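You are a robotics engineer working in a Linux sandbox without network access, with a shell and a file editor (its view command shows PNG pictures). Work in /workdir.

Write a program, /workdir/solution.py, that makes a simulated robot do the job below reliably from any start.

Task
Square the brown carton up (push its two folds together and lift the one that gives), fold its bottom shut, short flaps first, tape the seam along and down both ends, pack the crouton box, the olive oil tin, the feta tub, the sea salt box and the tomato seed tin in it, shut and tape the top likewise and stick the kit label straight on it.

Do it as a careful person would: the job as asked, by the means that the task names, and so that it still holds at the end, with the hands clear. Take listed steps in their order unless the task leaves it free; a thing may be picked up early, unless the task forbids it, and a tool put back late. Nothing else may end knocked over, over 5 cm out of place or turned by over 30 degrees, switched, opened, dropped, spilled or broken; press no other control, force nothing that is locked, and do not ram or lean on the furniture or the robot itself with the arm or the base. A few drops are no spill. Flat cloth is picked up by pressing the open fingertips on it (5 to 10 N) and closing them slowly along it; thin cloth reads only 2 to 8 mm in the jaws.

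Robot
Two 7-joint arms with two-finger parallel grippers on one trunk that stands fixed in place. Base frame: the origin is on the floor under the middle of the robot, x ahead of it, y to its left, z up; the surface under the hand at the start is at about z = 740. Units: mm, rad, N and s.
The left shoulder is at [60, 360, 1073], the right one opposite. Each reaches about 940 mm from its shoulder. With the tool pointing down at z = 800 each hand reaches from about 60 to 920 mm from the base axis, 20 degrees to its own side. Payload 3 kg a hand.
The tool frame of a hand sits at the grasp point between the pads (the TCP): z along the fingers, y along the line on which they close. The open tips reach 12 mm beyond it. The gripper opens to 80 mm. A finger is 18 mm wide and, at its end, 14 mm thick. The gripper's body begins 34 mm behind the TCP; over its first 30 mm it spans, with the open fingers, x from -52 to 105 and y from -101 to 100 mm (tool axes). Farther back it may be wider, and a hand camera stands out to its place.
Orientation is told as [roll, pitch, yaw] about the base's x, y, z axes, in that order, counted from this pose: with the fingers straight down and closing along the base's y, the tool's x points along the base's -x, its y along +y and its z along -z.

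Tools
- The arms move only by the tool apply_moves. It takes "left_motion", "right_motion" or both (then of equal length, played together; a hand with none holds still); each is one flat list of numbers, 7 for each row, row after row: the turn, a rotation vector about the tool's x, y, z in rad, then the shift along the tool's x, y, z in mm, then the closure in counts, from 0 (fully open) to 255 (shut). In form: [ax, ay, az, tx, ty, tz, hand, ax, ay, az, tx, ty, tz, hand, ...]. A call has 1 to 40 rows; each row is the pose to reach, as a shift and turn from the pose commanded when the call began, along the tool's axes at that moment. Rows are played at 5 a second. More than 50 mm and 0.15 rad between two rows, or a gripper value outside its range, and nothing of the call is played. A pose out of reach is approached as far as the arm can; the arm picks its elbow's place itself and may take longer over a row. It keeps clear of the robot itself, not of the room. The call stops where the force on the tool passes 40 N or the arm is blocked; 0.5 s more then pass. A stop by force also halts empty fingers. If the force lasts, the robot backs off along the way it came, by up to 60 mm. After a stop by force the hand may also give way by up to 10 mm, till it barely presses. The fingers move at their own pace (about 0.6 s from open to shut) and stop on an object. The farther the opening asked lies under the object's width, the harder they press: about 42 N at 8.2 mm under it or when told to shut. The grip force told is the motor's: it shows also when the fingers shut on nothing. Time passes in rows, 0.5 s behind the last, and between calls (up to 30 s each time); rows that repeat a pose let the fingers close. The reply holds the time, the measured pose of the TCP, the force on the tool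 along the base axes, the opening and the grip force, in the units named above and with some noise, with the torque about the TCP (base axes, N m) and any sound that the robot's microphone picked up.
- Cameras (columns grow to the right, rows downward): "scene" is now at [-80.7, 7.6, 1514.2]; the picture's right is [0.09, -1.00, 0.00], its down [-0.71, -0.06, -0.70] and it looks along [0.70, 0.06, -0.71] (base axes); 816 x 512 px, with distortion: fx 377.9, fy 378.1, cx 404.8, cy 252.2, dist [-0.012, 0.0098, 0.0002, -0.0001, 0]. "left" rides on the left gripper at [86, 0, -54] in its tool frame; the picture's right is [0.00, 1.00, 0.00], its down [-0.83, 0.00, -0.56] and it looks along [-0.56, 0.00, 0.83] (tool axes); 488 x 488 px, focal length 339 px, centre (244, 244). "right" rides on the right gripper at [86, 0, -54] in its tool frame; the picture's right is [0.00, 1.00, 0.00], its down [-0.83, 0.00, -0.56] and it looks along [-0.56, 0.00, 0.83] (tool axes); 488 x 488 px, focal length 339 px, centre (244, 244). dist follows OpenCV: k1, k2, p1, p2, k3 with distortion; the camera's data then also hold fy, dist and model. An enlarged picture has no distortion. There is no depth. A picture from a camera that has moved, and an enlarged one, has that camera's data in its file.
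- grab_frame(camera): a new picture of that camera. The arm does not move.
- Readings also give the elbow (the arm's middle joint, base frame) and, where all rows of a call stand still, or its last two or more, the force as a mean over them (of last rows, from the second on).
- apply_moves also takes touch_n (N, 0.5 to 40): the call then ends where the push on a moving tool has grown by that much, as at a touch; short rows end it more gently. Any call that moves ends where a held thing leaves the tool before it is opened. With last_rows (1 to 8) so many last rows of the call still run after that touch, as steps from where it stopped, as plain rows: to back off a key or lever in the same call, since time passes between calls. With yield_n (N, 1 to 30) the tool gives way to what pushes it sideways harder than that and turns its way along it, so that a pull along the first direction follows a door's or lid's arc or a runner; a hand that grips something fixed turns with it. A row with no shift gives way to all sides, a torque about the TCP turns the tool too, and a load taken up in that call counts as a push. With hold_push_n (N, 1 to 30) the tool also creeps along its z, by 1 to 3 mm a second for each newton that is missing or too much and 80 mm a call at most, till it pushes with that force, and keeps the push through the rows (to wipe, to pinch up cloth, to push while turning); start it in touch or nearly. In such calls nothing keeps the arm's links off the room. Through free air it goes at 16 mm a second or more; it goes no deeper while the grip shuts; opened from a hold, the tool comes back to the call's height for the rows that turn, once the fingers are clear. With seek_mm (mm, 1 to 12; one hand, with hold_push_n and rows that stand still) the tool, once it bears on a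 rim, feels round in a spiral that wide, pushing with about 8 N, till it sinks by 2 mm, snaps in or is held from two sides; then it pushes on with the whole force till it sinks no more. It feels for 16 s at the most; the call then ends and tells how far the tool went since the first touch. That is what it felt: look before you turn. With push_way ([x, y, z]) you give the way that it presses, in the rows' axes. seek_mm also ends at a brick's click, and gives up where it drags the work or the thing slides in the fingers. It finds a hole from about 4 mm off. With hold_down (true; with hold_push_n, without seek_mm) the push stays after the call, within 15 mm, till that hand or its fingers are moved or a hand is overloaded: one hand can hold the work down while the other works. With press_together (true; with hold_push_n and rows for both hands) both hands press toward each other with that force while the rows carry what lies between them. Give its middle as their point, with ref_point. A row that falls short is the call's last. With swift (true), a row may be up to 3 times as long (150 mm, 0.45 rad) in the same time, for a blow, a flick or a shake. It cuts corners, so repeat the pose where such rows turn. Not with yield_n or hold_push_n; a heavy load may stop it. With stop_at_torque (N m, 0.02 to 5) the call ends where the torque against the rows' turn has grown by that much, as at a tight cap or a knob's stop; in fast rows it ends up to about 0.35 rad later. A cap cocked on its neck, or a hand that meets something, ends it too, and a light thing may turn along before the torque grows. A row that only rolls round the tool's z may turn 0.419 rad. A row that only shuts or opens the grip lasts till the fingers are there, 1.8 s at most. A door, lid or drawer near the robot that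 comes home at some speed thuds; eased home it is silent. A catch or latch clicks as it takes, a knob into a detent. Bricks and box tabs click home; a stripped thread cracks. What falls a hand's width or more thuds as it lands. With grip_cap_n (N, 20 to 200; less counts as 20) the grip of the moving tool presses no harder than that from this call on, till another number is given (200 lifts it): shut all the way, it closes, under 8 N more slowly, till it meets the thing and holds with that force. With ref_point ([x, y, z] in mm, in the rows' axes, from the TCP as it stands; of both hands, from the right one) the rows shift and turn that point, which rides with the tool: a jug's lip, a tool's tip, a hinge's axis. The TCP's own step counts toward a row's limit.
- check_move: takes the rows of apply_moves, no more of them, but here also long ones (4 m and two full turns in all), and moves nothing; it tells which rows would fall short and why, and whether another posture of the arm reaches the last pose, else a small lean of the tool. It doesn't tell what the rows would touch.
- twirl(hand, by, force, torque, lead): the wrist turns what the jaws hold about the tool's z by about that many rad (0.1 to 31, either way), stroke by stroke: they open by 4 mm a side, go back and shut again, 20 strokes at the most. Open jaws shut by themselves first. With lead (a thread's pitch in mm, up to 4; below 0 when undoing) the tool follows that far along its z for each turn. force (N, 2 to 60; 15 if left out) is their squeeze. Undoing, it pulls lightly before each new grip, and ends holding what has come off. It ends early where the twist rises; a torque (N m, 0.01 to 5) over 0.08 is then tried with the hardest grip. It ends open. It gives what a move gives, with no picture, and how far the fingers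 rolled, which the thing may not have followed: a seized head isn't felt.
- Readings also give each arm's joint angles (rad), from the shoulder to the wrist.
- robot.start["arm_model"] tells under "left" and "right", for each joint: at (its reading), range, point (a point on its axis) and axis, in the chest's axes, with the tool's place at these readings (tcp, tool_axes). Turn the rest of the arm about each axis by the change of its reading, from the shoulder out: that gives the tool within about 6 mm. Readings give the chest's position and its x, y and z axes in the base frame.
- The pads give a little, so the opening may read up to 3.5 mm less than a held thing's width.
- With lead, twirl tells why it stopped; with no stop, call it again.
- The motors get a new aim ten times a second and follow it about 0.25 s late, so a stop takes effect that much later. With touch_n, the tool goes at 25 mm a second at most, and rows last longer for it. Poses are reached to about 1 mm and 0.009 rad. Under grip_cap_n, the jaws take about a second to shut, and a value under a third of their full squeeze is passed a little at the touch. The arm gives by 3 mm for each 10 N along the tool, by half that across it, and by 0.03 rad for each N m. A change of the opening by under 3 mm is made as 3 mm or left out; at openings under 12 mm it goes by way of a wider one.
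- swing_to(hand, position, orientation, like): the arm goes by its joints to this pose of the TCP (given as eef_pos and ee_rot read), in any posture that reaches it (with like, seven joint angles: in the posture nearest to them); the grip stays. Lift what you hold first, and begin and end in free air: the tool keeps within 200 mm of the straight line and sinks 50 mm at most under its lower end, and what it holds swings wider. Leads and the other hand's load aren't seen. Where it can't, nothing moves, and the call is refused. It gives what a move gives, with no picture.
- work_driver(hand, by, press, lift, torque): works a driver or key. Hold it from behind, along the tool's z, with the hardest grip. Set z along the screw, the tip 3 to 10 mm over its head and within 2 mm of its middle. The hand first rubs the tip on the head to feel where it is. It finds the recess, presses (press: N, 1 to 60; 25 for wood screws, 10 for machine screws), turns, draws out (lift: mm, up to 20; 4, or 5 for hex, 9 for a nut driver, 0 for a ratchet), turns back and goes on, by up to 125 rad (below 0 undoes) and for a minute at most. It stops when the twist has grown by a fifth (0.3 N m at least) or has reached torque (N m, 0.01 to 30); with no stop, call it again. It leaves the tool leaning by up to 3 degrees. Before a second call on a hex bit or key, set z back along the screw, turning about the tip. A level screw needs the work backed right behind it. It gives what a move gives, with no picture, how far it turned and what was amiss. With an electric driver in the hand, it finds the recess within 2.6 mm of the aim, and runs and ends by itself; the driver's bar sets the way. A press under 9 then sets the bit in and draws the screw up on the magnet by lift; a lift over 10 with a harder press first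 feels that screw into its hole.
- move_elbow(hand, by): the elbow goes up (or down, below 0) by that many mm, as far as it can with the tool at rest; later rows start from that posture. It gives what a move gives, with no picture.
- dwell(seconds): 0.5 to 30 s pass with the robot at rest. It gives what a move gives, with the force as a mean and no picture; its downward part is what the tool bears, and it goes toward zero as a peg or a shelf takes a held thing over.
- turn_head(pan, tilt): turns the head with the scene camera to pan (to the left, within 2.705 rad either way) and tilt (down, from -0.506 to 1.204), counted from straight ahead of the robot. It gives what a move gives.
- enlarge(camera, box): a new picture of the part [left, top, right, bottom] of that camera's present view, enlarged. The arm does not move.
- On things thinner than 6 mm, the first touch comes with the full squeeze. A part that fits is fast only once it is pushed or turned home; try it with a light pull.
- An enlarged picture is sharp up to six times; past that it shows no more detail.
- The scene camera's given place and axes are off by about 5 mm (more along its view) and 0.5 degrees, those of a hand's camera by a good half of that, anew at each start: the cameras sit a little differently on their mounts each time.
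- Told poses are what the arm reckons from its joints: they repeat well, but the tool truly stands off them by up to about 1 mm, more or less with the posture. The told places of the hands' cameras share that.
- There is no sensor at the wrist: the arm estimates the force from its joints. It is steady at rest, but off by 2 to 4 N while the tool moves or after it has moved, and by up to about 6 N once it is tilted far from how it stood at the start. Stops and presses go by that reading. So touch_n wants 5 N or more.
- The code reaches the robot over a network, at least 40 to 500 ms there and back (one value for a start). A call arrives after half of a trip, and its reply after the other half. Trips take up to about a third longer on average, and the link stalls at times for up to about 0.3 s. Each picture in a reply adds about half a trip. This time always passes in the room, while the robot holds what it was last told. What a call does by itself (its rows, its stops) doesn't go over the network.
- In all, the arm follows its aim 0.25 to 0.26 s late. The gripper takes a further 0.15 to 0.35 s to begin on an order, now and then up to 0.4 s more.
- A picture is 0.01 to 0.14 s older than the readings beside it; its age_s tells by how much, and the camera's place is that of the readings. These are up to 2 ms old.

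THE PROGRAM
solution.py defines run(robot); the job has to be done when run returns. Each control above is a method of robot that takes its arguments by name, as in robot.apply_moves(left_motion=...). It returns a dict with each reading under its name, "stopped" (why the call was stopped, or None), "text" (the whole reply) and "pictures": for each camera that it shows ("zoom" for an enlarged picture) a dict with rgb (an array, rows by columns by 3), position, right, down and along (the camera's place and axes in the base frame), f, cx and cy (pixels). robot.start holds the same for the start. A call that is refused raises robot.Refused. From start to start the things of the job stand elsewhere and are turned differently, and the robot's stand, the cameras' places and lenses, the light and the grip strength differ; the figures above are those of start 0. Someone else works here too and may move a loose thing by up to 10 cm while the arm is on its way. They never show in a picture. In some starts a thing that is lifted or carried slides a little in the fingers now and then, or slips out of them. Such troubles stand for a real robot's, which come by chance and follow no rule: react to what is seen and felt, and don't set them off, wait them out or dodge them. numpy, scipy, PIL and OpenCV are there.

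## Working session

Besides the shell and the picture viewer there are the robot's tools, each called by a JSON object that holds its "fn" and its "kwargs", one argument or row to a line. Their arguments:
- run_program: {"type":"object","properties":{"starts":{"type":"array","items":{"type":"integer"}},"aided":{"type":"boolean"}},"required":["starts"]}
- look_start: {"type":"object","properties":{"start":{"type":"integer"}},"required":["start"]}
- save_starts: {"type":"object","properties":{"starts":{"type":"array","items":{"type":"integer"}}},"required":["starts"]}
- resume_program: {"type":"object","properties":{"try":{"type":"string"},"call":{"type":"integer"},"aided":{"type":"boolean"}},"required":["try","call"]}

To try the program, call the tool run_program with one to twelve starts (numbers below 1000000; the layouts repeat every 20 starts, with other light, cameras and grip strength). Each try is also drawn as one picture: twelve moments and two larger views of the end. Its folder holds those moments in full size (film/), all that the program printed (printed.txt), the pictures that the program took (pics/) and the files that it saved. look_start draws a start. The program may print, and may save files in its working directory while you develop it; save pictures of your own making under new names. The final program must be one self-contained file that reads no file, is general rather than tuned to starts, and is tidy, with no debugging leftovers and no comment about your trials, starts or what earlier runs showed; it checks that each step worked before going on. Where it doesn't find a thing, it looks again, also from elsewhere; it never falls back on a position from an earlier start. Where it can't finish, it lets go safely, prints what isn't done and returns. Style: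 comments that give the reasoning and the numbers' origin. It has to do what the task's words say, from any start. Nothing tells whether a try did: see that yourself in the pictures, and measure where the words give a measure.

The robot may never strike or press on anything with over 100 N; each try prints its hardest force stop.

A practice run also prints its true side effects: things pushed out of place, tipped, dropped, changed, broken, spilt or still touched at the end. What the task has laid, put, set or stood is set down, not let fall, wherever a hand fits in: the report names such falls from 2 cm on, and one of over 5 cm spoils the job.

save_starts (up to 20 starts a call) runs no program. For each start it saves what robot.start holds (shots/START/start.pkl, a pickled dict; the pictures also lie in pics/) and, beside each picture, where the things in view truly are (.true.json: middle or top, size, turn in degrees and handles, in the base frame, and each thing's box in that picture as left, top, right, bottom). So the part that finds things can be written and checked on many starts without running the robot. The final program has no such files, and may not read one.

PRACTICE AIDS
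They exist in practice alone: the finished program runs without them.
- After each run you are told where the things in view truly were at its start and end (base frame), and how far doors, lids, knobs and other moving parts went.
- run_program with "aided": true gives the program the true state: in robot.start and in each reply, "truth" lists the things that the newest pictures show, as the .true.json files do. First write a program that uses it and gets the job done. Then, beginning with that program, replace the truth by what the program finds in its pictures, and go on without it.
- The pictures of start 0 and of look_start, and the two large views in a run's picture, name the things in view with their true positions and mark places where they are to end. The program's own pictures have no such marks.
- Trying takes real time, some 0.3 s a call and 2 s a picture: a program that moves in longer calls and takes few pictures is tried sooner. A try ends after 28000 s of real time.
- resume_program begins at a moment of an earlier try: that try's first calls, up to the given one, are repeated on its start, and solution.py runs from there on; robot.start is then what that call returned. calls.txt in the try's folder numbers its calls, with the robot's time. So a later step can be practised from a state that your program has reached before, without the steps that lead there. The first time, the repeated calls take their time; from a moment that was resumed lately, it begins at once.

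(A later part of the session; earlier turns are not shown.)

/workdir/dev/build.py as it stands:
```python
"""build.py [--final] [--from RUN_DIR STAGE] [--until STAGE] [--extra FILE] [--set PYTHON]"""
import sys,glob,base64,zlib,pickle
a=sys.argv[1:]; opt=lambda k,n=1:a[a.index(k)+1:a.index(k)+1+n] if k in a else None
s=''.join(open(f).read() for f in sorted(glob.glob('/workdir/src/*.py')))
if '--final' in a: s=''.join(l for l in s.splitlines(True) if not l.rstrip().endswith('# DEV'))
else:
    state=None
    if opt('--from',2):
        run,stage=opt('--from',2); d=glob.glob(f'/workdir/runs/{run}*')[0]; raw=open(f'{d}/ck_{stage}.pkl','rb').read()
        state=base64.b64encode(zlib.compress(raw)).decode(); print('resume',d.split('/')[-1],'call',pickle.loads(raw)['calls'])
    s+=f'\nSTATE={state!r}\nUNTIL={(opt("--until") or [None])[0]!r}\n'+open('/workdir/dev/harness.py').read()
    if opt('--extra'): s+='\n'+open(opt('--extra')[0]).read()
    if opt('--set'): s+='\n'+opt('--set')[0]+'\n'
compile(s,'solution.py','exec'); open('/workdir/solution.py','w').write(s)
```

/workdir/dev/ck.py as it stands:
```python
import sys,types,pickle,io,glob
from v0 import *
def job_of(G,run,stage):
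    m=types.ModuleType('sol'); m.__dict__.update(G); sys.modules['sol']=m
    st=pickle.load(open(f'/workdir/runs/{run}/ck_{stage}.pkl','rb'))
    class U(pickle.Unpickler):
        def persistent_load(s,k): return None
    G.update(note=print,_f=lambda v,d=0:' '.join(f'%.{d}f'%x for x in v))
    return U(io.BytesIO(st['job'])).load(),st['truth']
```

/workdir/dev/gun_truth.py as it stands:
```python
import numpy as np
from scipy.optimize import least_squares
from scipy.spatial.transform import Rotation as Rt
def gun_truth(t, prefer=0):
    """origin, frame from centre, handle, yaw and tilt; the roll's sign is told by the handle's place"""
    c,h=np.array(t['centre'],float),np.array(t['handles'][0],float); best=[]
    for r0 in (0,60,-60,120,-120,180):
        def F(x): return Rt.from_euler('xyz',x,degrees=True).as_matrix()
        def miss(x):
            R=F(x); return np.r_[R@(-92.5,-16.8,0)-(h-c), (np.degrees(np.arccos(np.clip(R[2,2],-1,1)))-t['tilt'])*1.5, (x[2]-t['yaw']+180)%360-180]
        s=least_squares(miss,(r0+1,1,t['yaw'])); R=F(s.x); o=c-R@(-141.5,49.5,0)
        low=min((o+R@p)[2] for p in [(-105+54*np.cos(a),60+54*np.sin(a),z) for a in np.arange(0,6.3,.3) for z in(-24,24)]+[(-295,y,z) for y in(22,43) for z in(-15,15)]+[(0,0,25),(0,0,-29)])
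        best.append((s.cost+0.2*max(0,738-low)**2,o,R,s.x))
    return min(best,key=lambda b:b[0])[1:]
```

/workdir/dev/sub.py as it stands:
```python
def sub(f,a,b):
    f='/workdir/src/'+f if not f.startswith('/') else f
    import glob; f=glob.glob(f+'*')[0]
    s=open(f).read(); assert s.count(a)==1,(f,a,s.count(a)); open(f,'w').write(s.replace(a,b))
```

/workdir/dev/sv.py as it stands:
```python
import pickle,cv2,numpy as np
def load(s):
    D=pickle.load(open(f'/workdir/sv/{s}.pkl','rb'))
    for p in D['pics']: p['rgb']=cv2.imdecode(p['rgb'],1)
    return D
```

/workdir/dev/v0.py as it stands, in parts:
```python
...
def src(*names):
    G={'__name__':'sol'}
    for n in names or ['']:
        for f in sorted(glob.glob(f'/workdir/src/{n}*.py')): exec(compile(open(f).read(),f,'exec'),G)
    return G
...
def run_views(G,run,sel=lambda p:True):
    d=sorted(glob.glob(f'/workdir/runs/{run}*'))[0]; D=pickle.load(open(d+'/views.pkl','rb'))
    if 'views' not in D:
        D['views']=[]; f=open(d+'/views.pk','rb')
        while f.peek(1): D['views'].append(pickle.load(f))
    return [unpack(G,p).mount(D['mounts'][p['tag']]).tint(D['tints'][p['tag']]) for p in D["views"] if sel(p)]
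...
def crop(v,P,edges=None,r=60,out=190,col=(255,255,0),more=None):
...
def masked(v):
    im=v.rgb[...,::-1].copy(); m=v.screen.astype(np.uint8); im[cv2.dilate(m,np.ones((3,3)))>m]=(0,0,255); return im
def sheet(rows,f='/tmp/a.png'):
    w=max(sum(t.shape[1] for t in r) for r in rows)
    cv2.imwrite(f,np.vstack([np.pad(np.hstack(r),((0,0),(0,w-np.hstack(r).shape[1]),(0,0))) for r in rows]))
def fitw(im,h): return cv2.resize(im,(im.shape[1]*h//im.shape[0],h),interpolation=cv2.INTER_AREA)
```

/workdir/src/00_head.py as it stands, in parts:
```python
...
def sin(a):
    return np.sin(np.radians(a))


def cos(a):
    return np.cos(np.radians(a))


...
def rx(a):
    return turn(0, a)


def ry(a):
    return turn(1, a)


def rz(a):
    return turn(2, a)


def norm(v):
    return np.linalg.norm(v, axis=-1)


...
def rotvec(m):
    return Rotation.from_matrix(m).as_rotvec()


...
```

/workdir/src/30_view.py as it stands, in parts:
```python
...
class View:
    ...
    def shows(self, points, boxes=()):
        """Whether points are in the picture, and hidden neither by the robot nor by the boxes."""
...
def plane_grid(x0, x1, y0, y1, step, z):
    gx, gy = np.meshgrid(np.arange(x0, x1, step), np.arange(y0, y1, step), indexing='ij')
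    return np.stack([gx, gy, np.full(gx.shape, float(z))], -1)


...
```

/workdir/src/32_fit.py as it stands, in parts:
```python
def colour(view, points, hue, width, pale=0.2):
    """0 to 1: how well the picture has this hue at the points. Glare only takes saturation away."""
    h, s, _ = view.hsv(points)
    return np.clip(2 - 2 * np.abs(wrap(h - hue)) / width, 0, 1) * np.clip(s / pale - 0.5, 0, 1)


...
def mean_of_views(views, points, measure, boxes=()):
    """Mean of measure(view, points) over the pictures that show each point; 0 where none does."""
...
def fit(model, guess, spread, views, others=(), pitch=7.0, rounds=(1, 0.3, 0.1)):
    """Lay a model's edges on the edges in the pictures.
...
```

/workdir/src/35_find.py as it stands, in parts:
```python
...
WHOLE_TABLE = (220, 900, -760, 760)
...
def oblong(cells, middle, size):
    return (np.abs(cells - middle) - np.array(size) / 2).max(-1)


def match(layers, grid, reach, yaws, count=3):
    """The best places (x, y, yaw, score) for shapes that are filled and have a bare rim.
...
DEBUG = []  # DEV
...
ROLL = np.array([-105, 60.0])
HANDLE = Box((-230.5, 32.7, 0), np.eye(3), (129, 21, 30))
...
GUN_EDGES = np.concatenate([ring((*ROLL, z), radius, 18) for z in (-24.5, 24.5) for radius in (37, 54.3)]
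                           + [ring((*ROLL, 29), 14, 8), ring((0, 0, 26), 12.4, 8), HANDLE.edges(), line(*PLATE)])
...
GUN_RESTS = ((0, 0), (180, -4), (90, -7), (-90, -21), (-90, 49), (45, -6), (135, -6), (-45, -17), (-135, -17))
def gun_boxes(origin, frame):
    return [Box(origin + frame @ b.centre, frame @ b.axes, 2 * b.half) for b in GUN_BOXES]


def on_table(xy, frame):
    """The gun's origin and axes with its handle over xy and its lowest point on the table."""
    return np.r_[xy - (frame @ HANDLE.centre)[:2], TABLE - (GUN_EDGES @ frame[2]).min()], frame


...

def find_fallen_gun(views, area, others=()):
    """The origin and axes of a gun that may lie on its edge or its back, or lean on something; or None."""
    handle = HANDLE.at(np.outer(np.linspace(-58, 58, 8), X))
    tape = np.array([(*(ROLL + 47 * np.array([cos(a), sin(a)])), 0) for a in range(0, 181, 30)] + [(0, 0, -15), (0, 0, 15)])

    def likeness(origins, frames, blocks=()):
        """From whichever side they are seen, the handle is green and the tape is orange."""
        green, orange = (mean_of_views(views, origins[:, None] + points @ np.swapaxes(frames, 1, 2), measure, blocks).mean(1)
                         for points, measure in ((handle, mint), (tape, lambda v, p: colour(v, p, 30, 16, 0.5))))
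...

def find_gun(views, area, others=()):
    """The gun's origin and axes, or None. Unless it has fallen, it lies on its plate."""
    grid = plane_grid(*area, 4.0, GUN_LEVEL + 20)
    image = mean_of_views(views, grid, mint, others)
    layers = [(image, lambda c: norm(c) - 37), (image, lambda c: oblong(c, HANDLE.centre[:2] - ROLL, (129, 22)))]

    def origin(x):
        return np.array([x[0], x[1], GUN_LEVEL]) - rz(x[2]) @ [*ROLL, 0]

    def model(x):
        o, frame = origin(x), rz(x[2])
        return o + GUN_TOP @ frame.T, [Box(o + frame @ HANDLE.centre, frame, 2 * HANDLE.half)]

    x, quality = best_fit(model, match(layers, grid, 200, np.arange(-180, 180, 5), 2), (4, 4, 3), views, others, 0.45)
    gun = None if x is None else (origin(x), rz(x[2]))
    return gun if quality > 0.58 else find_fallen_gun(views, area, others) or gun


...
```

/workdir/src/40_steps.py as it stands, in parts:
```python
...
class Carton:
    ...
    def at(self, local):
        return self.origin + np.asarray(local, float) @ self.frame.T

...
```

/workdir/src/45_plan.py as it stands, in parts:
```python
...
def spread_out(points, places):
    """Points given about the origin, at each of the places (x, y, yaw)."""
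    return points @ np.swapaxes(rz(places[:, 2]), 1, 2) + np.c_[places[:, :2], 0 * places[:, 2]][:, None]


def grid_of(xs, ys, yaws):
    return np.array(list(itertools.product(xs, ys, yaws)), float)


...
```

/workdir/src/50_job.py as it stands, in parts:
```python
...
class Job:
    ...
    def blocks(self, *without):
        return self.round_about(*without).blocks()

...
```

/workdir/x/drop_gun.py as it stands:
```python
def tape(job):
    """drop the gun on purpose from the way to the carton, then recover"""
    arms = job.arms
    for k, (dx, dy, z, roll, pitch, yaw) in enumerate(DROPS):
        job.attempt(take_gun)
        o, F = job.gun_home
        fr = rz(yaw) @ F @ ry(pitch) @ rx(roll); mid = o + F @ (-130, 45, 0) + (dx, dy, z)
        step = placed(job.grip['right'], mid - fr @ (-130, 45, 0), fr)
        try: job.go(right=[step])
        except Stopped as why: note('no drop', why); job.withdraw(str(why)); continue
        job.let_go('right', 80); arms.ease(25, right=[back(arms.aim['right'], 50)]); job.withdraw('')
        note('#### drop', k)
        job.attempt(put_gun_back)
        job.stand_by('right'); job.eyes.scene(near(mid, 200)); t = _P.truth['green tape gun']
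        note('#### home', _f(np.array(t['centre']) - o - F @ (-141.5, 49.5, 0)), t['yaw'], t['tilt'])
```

View /tmp/a.png

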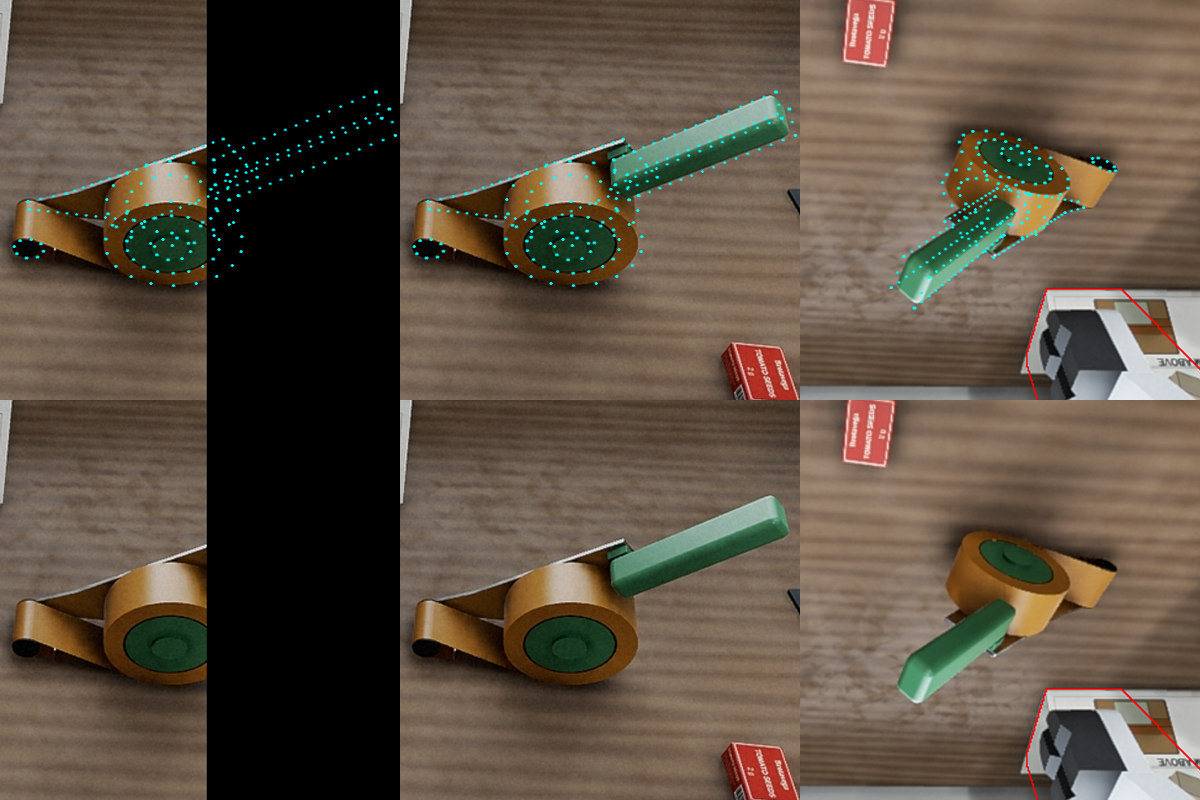

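```bash
cd /workdir && ./py dev/build.py --from 084_start53 tape_bottom --until turn_upright --extra x/drop_gun.py --set "QUIET=False; DROPS=[(30,0,110,-75,0,0),(30,-20,150,70,0,40),(60,0,200,-40,70,0)]"
```

```text
resume 084_start53 call 153
```

{"fn": "resume_program", "kwargs": {
  "try": "084_start53",
  "call": 153,
  "aided": true
}}

```text
start 53: the program ran to its end; ended at 734 s after 248 calls; force stops 0; side effects: none; picture: runs/090_start53/film.png
truly, at the start (base frame, mm): brown carton middle [469.0, 5.0, 742.0], turned -90.0 degrees; crouton box middle [374.0, 187.0, 760.0], turned 36.0 degrees; brown carton inside top [424.0, 5.0, 828.0], turned -90.0 degrees; olive oil tin middle [361.0, 344.0, 756.0], turned -58.0 degrees; feta tub middle [463.0, 369.0, 758.0], turned -172.0 degrees; sea salt box middle [513.0, 194.0, 756.0], turned 99.0 degrees; tomato seed tin middle [400.0, -553.0, 751.0], turned 172.0 degrees; kit label middle [604.0, 250.0, 815.0], turned -90.0 degrees; label feeder middle [630.0, 250.0, 777.0], turned -90.0 degrees; brown carton back top flap middle [563.0, -165.0, 752.0], turned to 0.0 degrees (shut 90.0, open 0.0); brown carton back wall middle [469.0, -165.0, 752.0], turned to 178.0 degrees (shut 90.0, open 0.0); brown carton left wall middle [469.0, 40.0, 749.0], turned to 2.0 degrees (shut 90.0, open 0.0); brown carton left top flap middle [559.0, 40.0, 749.0], turned to 0.0 degrees (shut 90.0, open 0.0); brown carton back bottom flap middle [375.0, -165.0, 752.0], turned to 0.0 degrees (shut 90.0, open 0.0); brown carton front top flap middle [563.0, 5.0, 742.0], turned to 0.0 degrees (shut 90.0, open 0.0); brown carton left bottom flap middle [379.0, 40.0, 749.0], turned to 0.0 degrees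 (shut 90.0, open 0.0)
truly, at the end (base frame, mm): brown carton middle [472.0, -59.0, 876.0], turned -61.0 degrees; crouton box middle [574.0, 387.0, 760.0], turned 66.0 degrees; olive oil tin middle [361.0, 344.0, 756.0], turned -58.0 degrees; feta tub middle [463.0, 369.0, 758.0], turned -172.0 degrees; sea salt box middle [513.0, 194.0, 756.0], turned 99.0 degrees; tomato seed tin middle [368.0, -807.0, 751.0], turned -22.0 degrees; kit label middle [604.0, 250.0, 815.0], turned -90.0 degrees; brown carton left wall middle [488.0, 90.0, 876.0], turned to 90.2 degrees (shut 90.0, open 0.0); brown carton front bottom flap middle [501.0, -42.0, 954.0], turned to 51.3 degrees (shut 90.0, open 0.0); brown carton left bottom flap middle [509.0, 53.0, 925.0], turned to 87.2 degrees (shut 90.0, open 0.0); brown carton right bottom flap middle [586.0, -84.0, 925.0], turned to 87.6 degrees (shut 90.0, open 0.0); brown carton left top flap middle [488.0, 90.0, 787.0], turned to 0.0 degrees (shut 90.0, open 0.0); brown carton front top flap middle [472.0, -59.0, 783.0], turned to -0.6 degrees (shut 90.0, open 0.0); green tape gun middle [377.0, -404.0, 784.0], turned 0.0 degrees; brown carton right wall middle [608.0, -122.0, 876.0], turned to 90.2 degrees (shut 90.0, open 0.0); brown carton back bottom flap middle [596.0, 12.0, 957.0], turned to 46.4 degrees (shut 90.0, open 0.0)
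truly, parts that move: brown carton back top flap turns from 90 (shut) to 0 (open) degrees: 0 at the start, 0 to 0 on the way, 0 at the end; brown carton back wall turns from 90 (shut) to 0 (open) degrees: 178 at the start, 89.8 to 178 on the way, 89.8 at the end; brown carton left wall turns from 90 (shut) to 0 (open) degrees: 2 at the start, 2 to 90.2 on the way, 90.2 at the end; brown carton left top flap turns from 90 (shut) to 0 (open) degrees: 0 at the start, 0 to 0 on the way, 0 at the end; brown carton back bottom flap turns from 90 (shut) to 0 (open) degrees: 0 at the start, 0 to 46.4 on the way, 46.4 at the end; brown carton front top flap turns from 90 (shut) to 0 (open) degrees: 0 at the start, -0.6 to 0 on the way, -0.6 at the end; brown carton left bottom flap turns from 90 (shut) to 0 (open) degrees: 0 at the start, 0 to 87.2 on the way, 87.2 at the end; brown carton right bottom flap turns from 90 (shut) to 0 (open) degrees: 87.6 at the start, 87.6 to 87.6 on the way, 87.6 at the end
gun 498 -405 769 0 0 2 true [498.0, -406.0, 769.0] 2.0 0
#### drop 0
gun 530 -409 827 -90 49 11 true [529.0, -411.0, 827.0] 12.0 90
carry gun 3 [0, 0, 0, 0] ('411 -425 2', set(), 'right')
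gun 503 -423 786 86 -7 17 true [529.0, -411.0, 827.0] 12.0 90
carry gun 1 [0, 0, 6, 6] ('411 -425 2', set(), 'right')
gun 419 -433 791 -89 -21 11 true [415.0, -436.0, 789.0] 11.0 90
carry gun 3 [0, 0, 0, 0] ('411 -425 2', set(), 'right')
gun 486 -424 769 0 0 0 true [485.0, -424.0, 769.0] 0.0 0
#### home -2 0 0 2.0 0
gun 499 -405 769 0 0 2 true [497.0, -405.0, 769.0] 2.0 0
#### drop 1
gun 464 -422 788 -91 -21 44 true [463.0, -423.0, 789.0] 43.0 90
carry gun 3 [0, 0, 0, 0] ('411 -425 2', set(), 'right')
gun 492 -433 769 0 0 -9 true [491.0, -433.0, 769.0] -10.0 0
#### home 1 0 0 2.0 0
gun 499 -405 769 0 0 2 true [500.0, -405.0, 769.0] 2.0 0
#### drop 2
FAILED in tape_bottom call 399 Unfinished('cannot find the tape gun') ['attempt:1796', 'tape:2843', 'attempt:1796', 'put_gun_back:2362', 'take_gun:2349', 'find_again:1846', 'search:1839']
calls 400 refused 1 t 721.9 wall 553
```

```bash
cd /workdir && grep -n -E "AGAIN|# gun|carry gun|drag gun|####|heard|refus" runs/090_start53/log.txt | cut -c1-220 | head -60; ls runs/090_start53
```

```text
1:##### tape_bottom
2:# gun 498 -405 769 0 0 2 true [498.0, -406.0, 769.0] 2.0 0
14:refused swing_to it found no way there; nothing moved
27:# #### drop 0
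41:# gun 530 -409 827 -90 49 11 true [529.0, -411.0, 827.0] 12.0 90
42:# carry gun 3 [0, 0, 0, 0] ('411 -425 2', set(), 'right')
47:# gun 503 -423 786 86 -7 17 true [529.0, -411.0, 827.0] 12.0 90
48:# carry gun 1 [0, 0, 6, 6] ('411 -425 2', set(), 'right')
54:# gun 419 -433 791 -89 -21 11 true [415.0, -436.0, 789.0] 11.0 90
55:# carry gun 3 [0, 0, 0, 0] ('411 -425 2', set(), 'right')
88:# gun 486 -424 769 0 0 0 true [485.0, -424.0, 769.0] 0.0 0
111:# #### home -2 0 0 2.0 0
112:# gun 499 -405 769 0 0 2 true [497.0, -405.0, 769.0] 2.0 0
132:# #### drop 1
144:# gun 464 -422 788 -91 -21 44 true [463.0, -423.0, 789.0] 43.0 90
145:# carry gun 3 [0, 0, 0, 0] ('411 -425 2', set(), 'right')
174:# gun 492 -433 769 0 0 -9 true [491.0, -433.0, 769.0] -10.0 0
199:# #### home 1 0 0 2.0 0
200:# gun 499 -405 769 0 0 2 true [500.0, -405.0, 769.0] 2.0 0
214:348 move<jaws<let_go<tape<attempt t619.4 l:380 540 1100 F -0 1 -0 o80 r:566 -415 1017 F 1 2 2 o80 heard: thud [tape at 377 -404 784 y0 t90]
219:# #### drop 2
calls.txt
ck_tape_bottom.pkl
f0400_fail.png
film
film.png
log.txt
pics
printed.txt
solution.py
views.pk
views.pkl
```

```bash
cd /workdir && cat dev/harness.py dev/lg
```

```text
# ======== dev harness ========
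import pickle as _pk, zlib as _z, base64 as _b64, sys as _sys, types as _ty, io as _io, traceback as _tb, time as _tm
class _Proxy:
    def __init__(s, robot, calls):
        s._r, s.calls, s.start, s.Refused, s.truth, s.refused = robot, calls, robot.start, robot.Refused, {}, 0
        s.note(robot.start); s.log = open('log.txt', 'w')
    def note(s, r):
        T = r.get('truth') or []
        if isinstance(T, dict): T = T.get('things', T)
        s.new = {t['name']: t for t in T}; s.truth.update(s.new)
    was = {}
    def changes(s, r):
        out = ''
        for n, t in s.new.items():
            if n not in (*GOODS, 'brown carton', 'green tape gun', 'kit label'): continue
            p, where, a = np.array(t['centre']), 'at', np.array([t['yaw'], t['tilt']], float)
            for h in HANDS:
                if h + '_eef_pos' in r and r[h + '_finger_force'] > 5 and n != 'brown carton' and len(_J.arms.load[h]) and norm(p - r[h + '_eef_pos']) < (70 if n in ('green tape gun', 'kit label') else 40):
                    R = Rotation.from_euler('xyz', r[h + '_ee_rot']).as_matrix() @ DOWN
                    p, where = (p - r[h + '_eef_pos']) @ R, 'IN' + h[0]
                    if n == 'green tape gun': p = np.r_[p, (np.array(t['handles'][0]) - r[h + '_eef_pos']) @ R]
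            if where == 'at' and 'left_eef_pos' not in r and s.was.get(n, ('at',))[0] != 'at': continue
            o = s.was.get(n)
            if o is None or o[0] != where or norm(o[1] - p) > (3.5 if where == 'at' else 2.8) or (where == 'at' and np.abs(wrap(a - o[2])).max() > 2.5):
                out += f" [{n.split()[-2]} {where} {_f(p)} y{a[0]:.0f} t{a[1]:.0f}" + (f" d{norm(o[1] - p):.0f}" if o and o[0] == where else '') + ']'; s.was[n] = where, p, a
        return out
    def __getattr__(s, name):
        f = getattr(s._r, name)
        def g(**kw):
            try: r = f(**kw)
            except s.Refused as e:
                s.refused += 1; s.calls += REFUSED_COUNTS; print('refused', name, str(e)[:100], file=s.log); raise
            s.calls += 1; s.note(r)
            fr = _sys._getframe(1); chain = []
            while fr and fr.f_code.co_name != 'run': chain.append(fr.f_code.co_name); fr = fr.f_back
            t = f"{s.calls} {'<'.join(c for c in chain if c[0] != '<')} "
            if 'left_eef_pos' in r and name != 'grab_frame':
                t += f"t{r['time']} " + ' '.join(f"{h[0]}:{_f(r[h+'_eef_pos'])} F {_f(r[h+'_ft_force'])} o{r[h+'_opening']:.0f}" for h in HANDS)
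            t += ' '.join(' ' + l for l in r.get('text', '').split('\n') if l.startswith('heard') or 'fall short' in l) + (' STOP ' + r['stopped'][:110] if r.get('stopped') else '')
            print(t + s.changes(r), file=s.log, flush=True)
            return r
        return g
REFUSED_COUNTS = 0
MID = 0
def prepare(job): pass
def _f(v, d=0): return ' '.join(f'%.{d}f' % x for x in v)
def true_carton():
    T = _P.truth; t = T.get('brown carton')
    if not t: return ''
    a = {''.join(w[0] for w in n.split()[2:]): round(v['now']) for n, v in T.items() if 'now' in v and abs(v['now']) > 0.5}
    return f"TRUE C {_f(t['centre'])} y{t['yaw']:.0f} t{t['tilt']} " + ' '.join(f'{k}={v}' for k, v in sorted(a.items()))
def true_gun():
    t = _P.truth['green tape gun']; o, G = gun_at(_J.arms.pose('right'), _J.grip['right'])
    note('gun off', _f((np.array(t['centre']) - o) @ G - (-141.5, 49.5, 0), 1), '| handle', _f((np.array(t['handles'][0]) - o) @ G - (-234, 32.7, 0), 1), 'green tape gun' in _P.new)
def snap(name): pass
def note(*a):
    if not QUIET or str(a[0]).startswith('FAILED'): print(*a)
    print('#', *a, file=_P.log, flush=True)
QUIET = True
def film(name, P, r=200):
    c = _J.eyes.wide; u = c.project(np.array(P, float)); k = r * c.f / norm(np.array(P) - c.eye)
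    p = _P.enlarge(camera='scene', box=[int(v) for v in np.r_[np.clip(u - k * np.array([1.6, 1]), 0, c.size), np.clip(u + k * np.array([1.6, 1]), 0, c.size)]])
    cv2.imwrite(f'f{_P.calls:04d}_{name}.png', p['pictures']['zoom']['rgb'][..., ::-1])
_mod = _ty.ModuleType('sol'); _sys.modules['sol'] = _mod
for _n, _c in list(globals().items()):
    if isinstance(_c, type) and _c.__module__ == __name__: _c.__module__ = 'sol'; setattr(_mod, _n, _c)
class _Pickler(_pk.Pickler):
    def persistent_id(s, o):
        if isinstance(o, _Proxy): return 'robot'
        if isinstance(o, dict) and 'pictures' in o: return 'reading'
        if isinstance(o, np.ndarray) and o.size > 100000: return 'none'
class _Unpickler(_pk.Unpickler):
    def persistent_load(s, k): return {'robot': _P, 'reading': _P.start, 'none': None}[k]
_VIEWS = open('views.pk', 'wb'); _view = Eyes.view; _STAGE = ['']
def _saving(self, picture, camera):
    v = _view(self, picture, camera)
    _pk.dump(dict(rgb=cv2.imencode('.png', v.rgb[..., ::-1])[1], f=v.f, cx=v.centre[0], cy=v.centre[1], position=v.told[0], right=v.told[1][:, 0], down=v.told[1][:, 1], along=v.told[1][:, 2], tag=camera,
                       screen=cv2.imencode('.png', v.screen.astype(np.uint8))[1], call=_P.calls, stage=_STAGE[0], truth=dict(_P.truth), new=list(_P.new), poses={h: (*self.arms.pose(h), self.arms.opening(h)) for h in HANDS},
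                       carton=_J.carton and dict(_J.carton.__dict__)), _VIEWS); _VIEWS.flush()
    return v
Eyes.view = _saving
def run(robot):
    global _P, _J
    _t0 = _tm.time()
    st = _pk.loads(_z.decompress(_b64.b64decode(STATE))) if STATE else None
    _P = _Proxy(robot, st['calls'] if st else 0)
    _J = job = _Unpickler(_io.BytesIO(st['job'])).load() if st else Job(_P)
    names = 'survey square_up stand_square shut_bottom tape_bottom turn_upright stand_again pack shut_top tape_top stick_label'.split()
    if st: _P.truth = {**st['truth'], **_P.truth}; job.__dict__ = {**Job(_P).__dict__, **job.__dict__}
    if MID:
        _P.calls = MID; job.arms = job.eyes.arms = Arms(_P)
        job.arms.aim = {h: (*job.arms.pose(h), round(job.arms.opening(h))) for h in HANDS}
        prepare(job)
    try:
        for i, (stage, _) in enumerate(STAGES):
            if st and i < names.index(st['stage']): continue
            _STAGE[0] = names[i]
            f = _io.BytesIO(); _Pickler(f).dump(job)
            _pk.dump(dict(calls=_P.calls, stage=names[i], job=f.getvalue(), truth=_P.truth), open(f'ck_{names[i]}.pkl', 'wb'))
            if names[i] == UNTIL: break
            print('#####', names[i], file=_P.log, flush=True)
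            job.attempt(globals()[stage.__name__])
        else: print('ALL DONE')
    except Exception as e:
        note('FAILED in', _STAGE[0], 'call', _P.calls, repr(e)[:300], [f'{f.name}:{f.lineno}' for f in _tb.extract_tb(e.__traceback__)[1:]])
        try: film('fail', [550, -30, 850], 330)
        except Exception: pass
    finally:
        _pk.dump(dict(mounts=job.eyes.mounts, tints=job.eyes.tints), open('views.pkl', 'wb'))
        print('calls', _P.calls, 'refused', _P.refused, 't', job.arms.reading['time'], 'wall %.0f' % (_tm.time() - _t0))
#!/bin/bash
# lg RUN FROM TO [width] [l|r] : log lines by call number, shortened; l or r keeps one hand
awk -v a=$2 -v b=$3 '{ if ($1+0>0) n=$1+0; if (n>=a && n<=b) print }' /workdir/runs/$1/log.txt | grep -vE "^[0-9]+ (hand|scene)<[^[]*$" | sed -E 's/<attempt//g; s/<(shut|tape|pack|square_up|stick_label) / /; s/^([0-9]+) move</\1 /; s/travel<go/go/; s/ t([0-9]+)\.[0-9]/ t\1/; s/ TRUE C .*//; s/^refused swing_to/refused/' | { case $5 in l) sed -E 's/ r:[0-9 -]+F [0-9 -]+o[0-9]+//';; r) sed -E 's/ l:[0-9 -]+F [0-9 -]+o[0-9]+//';; *) cat;; esac; } | cut -c1-${4:-210} | uniq -c | sed -E 's/^ +1 //; s/^ +//'
```

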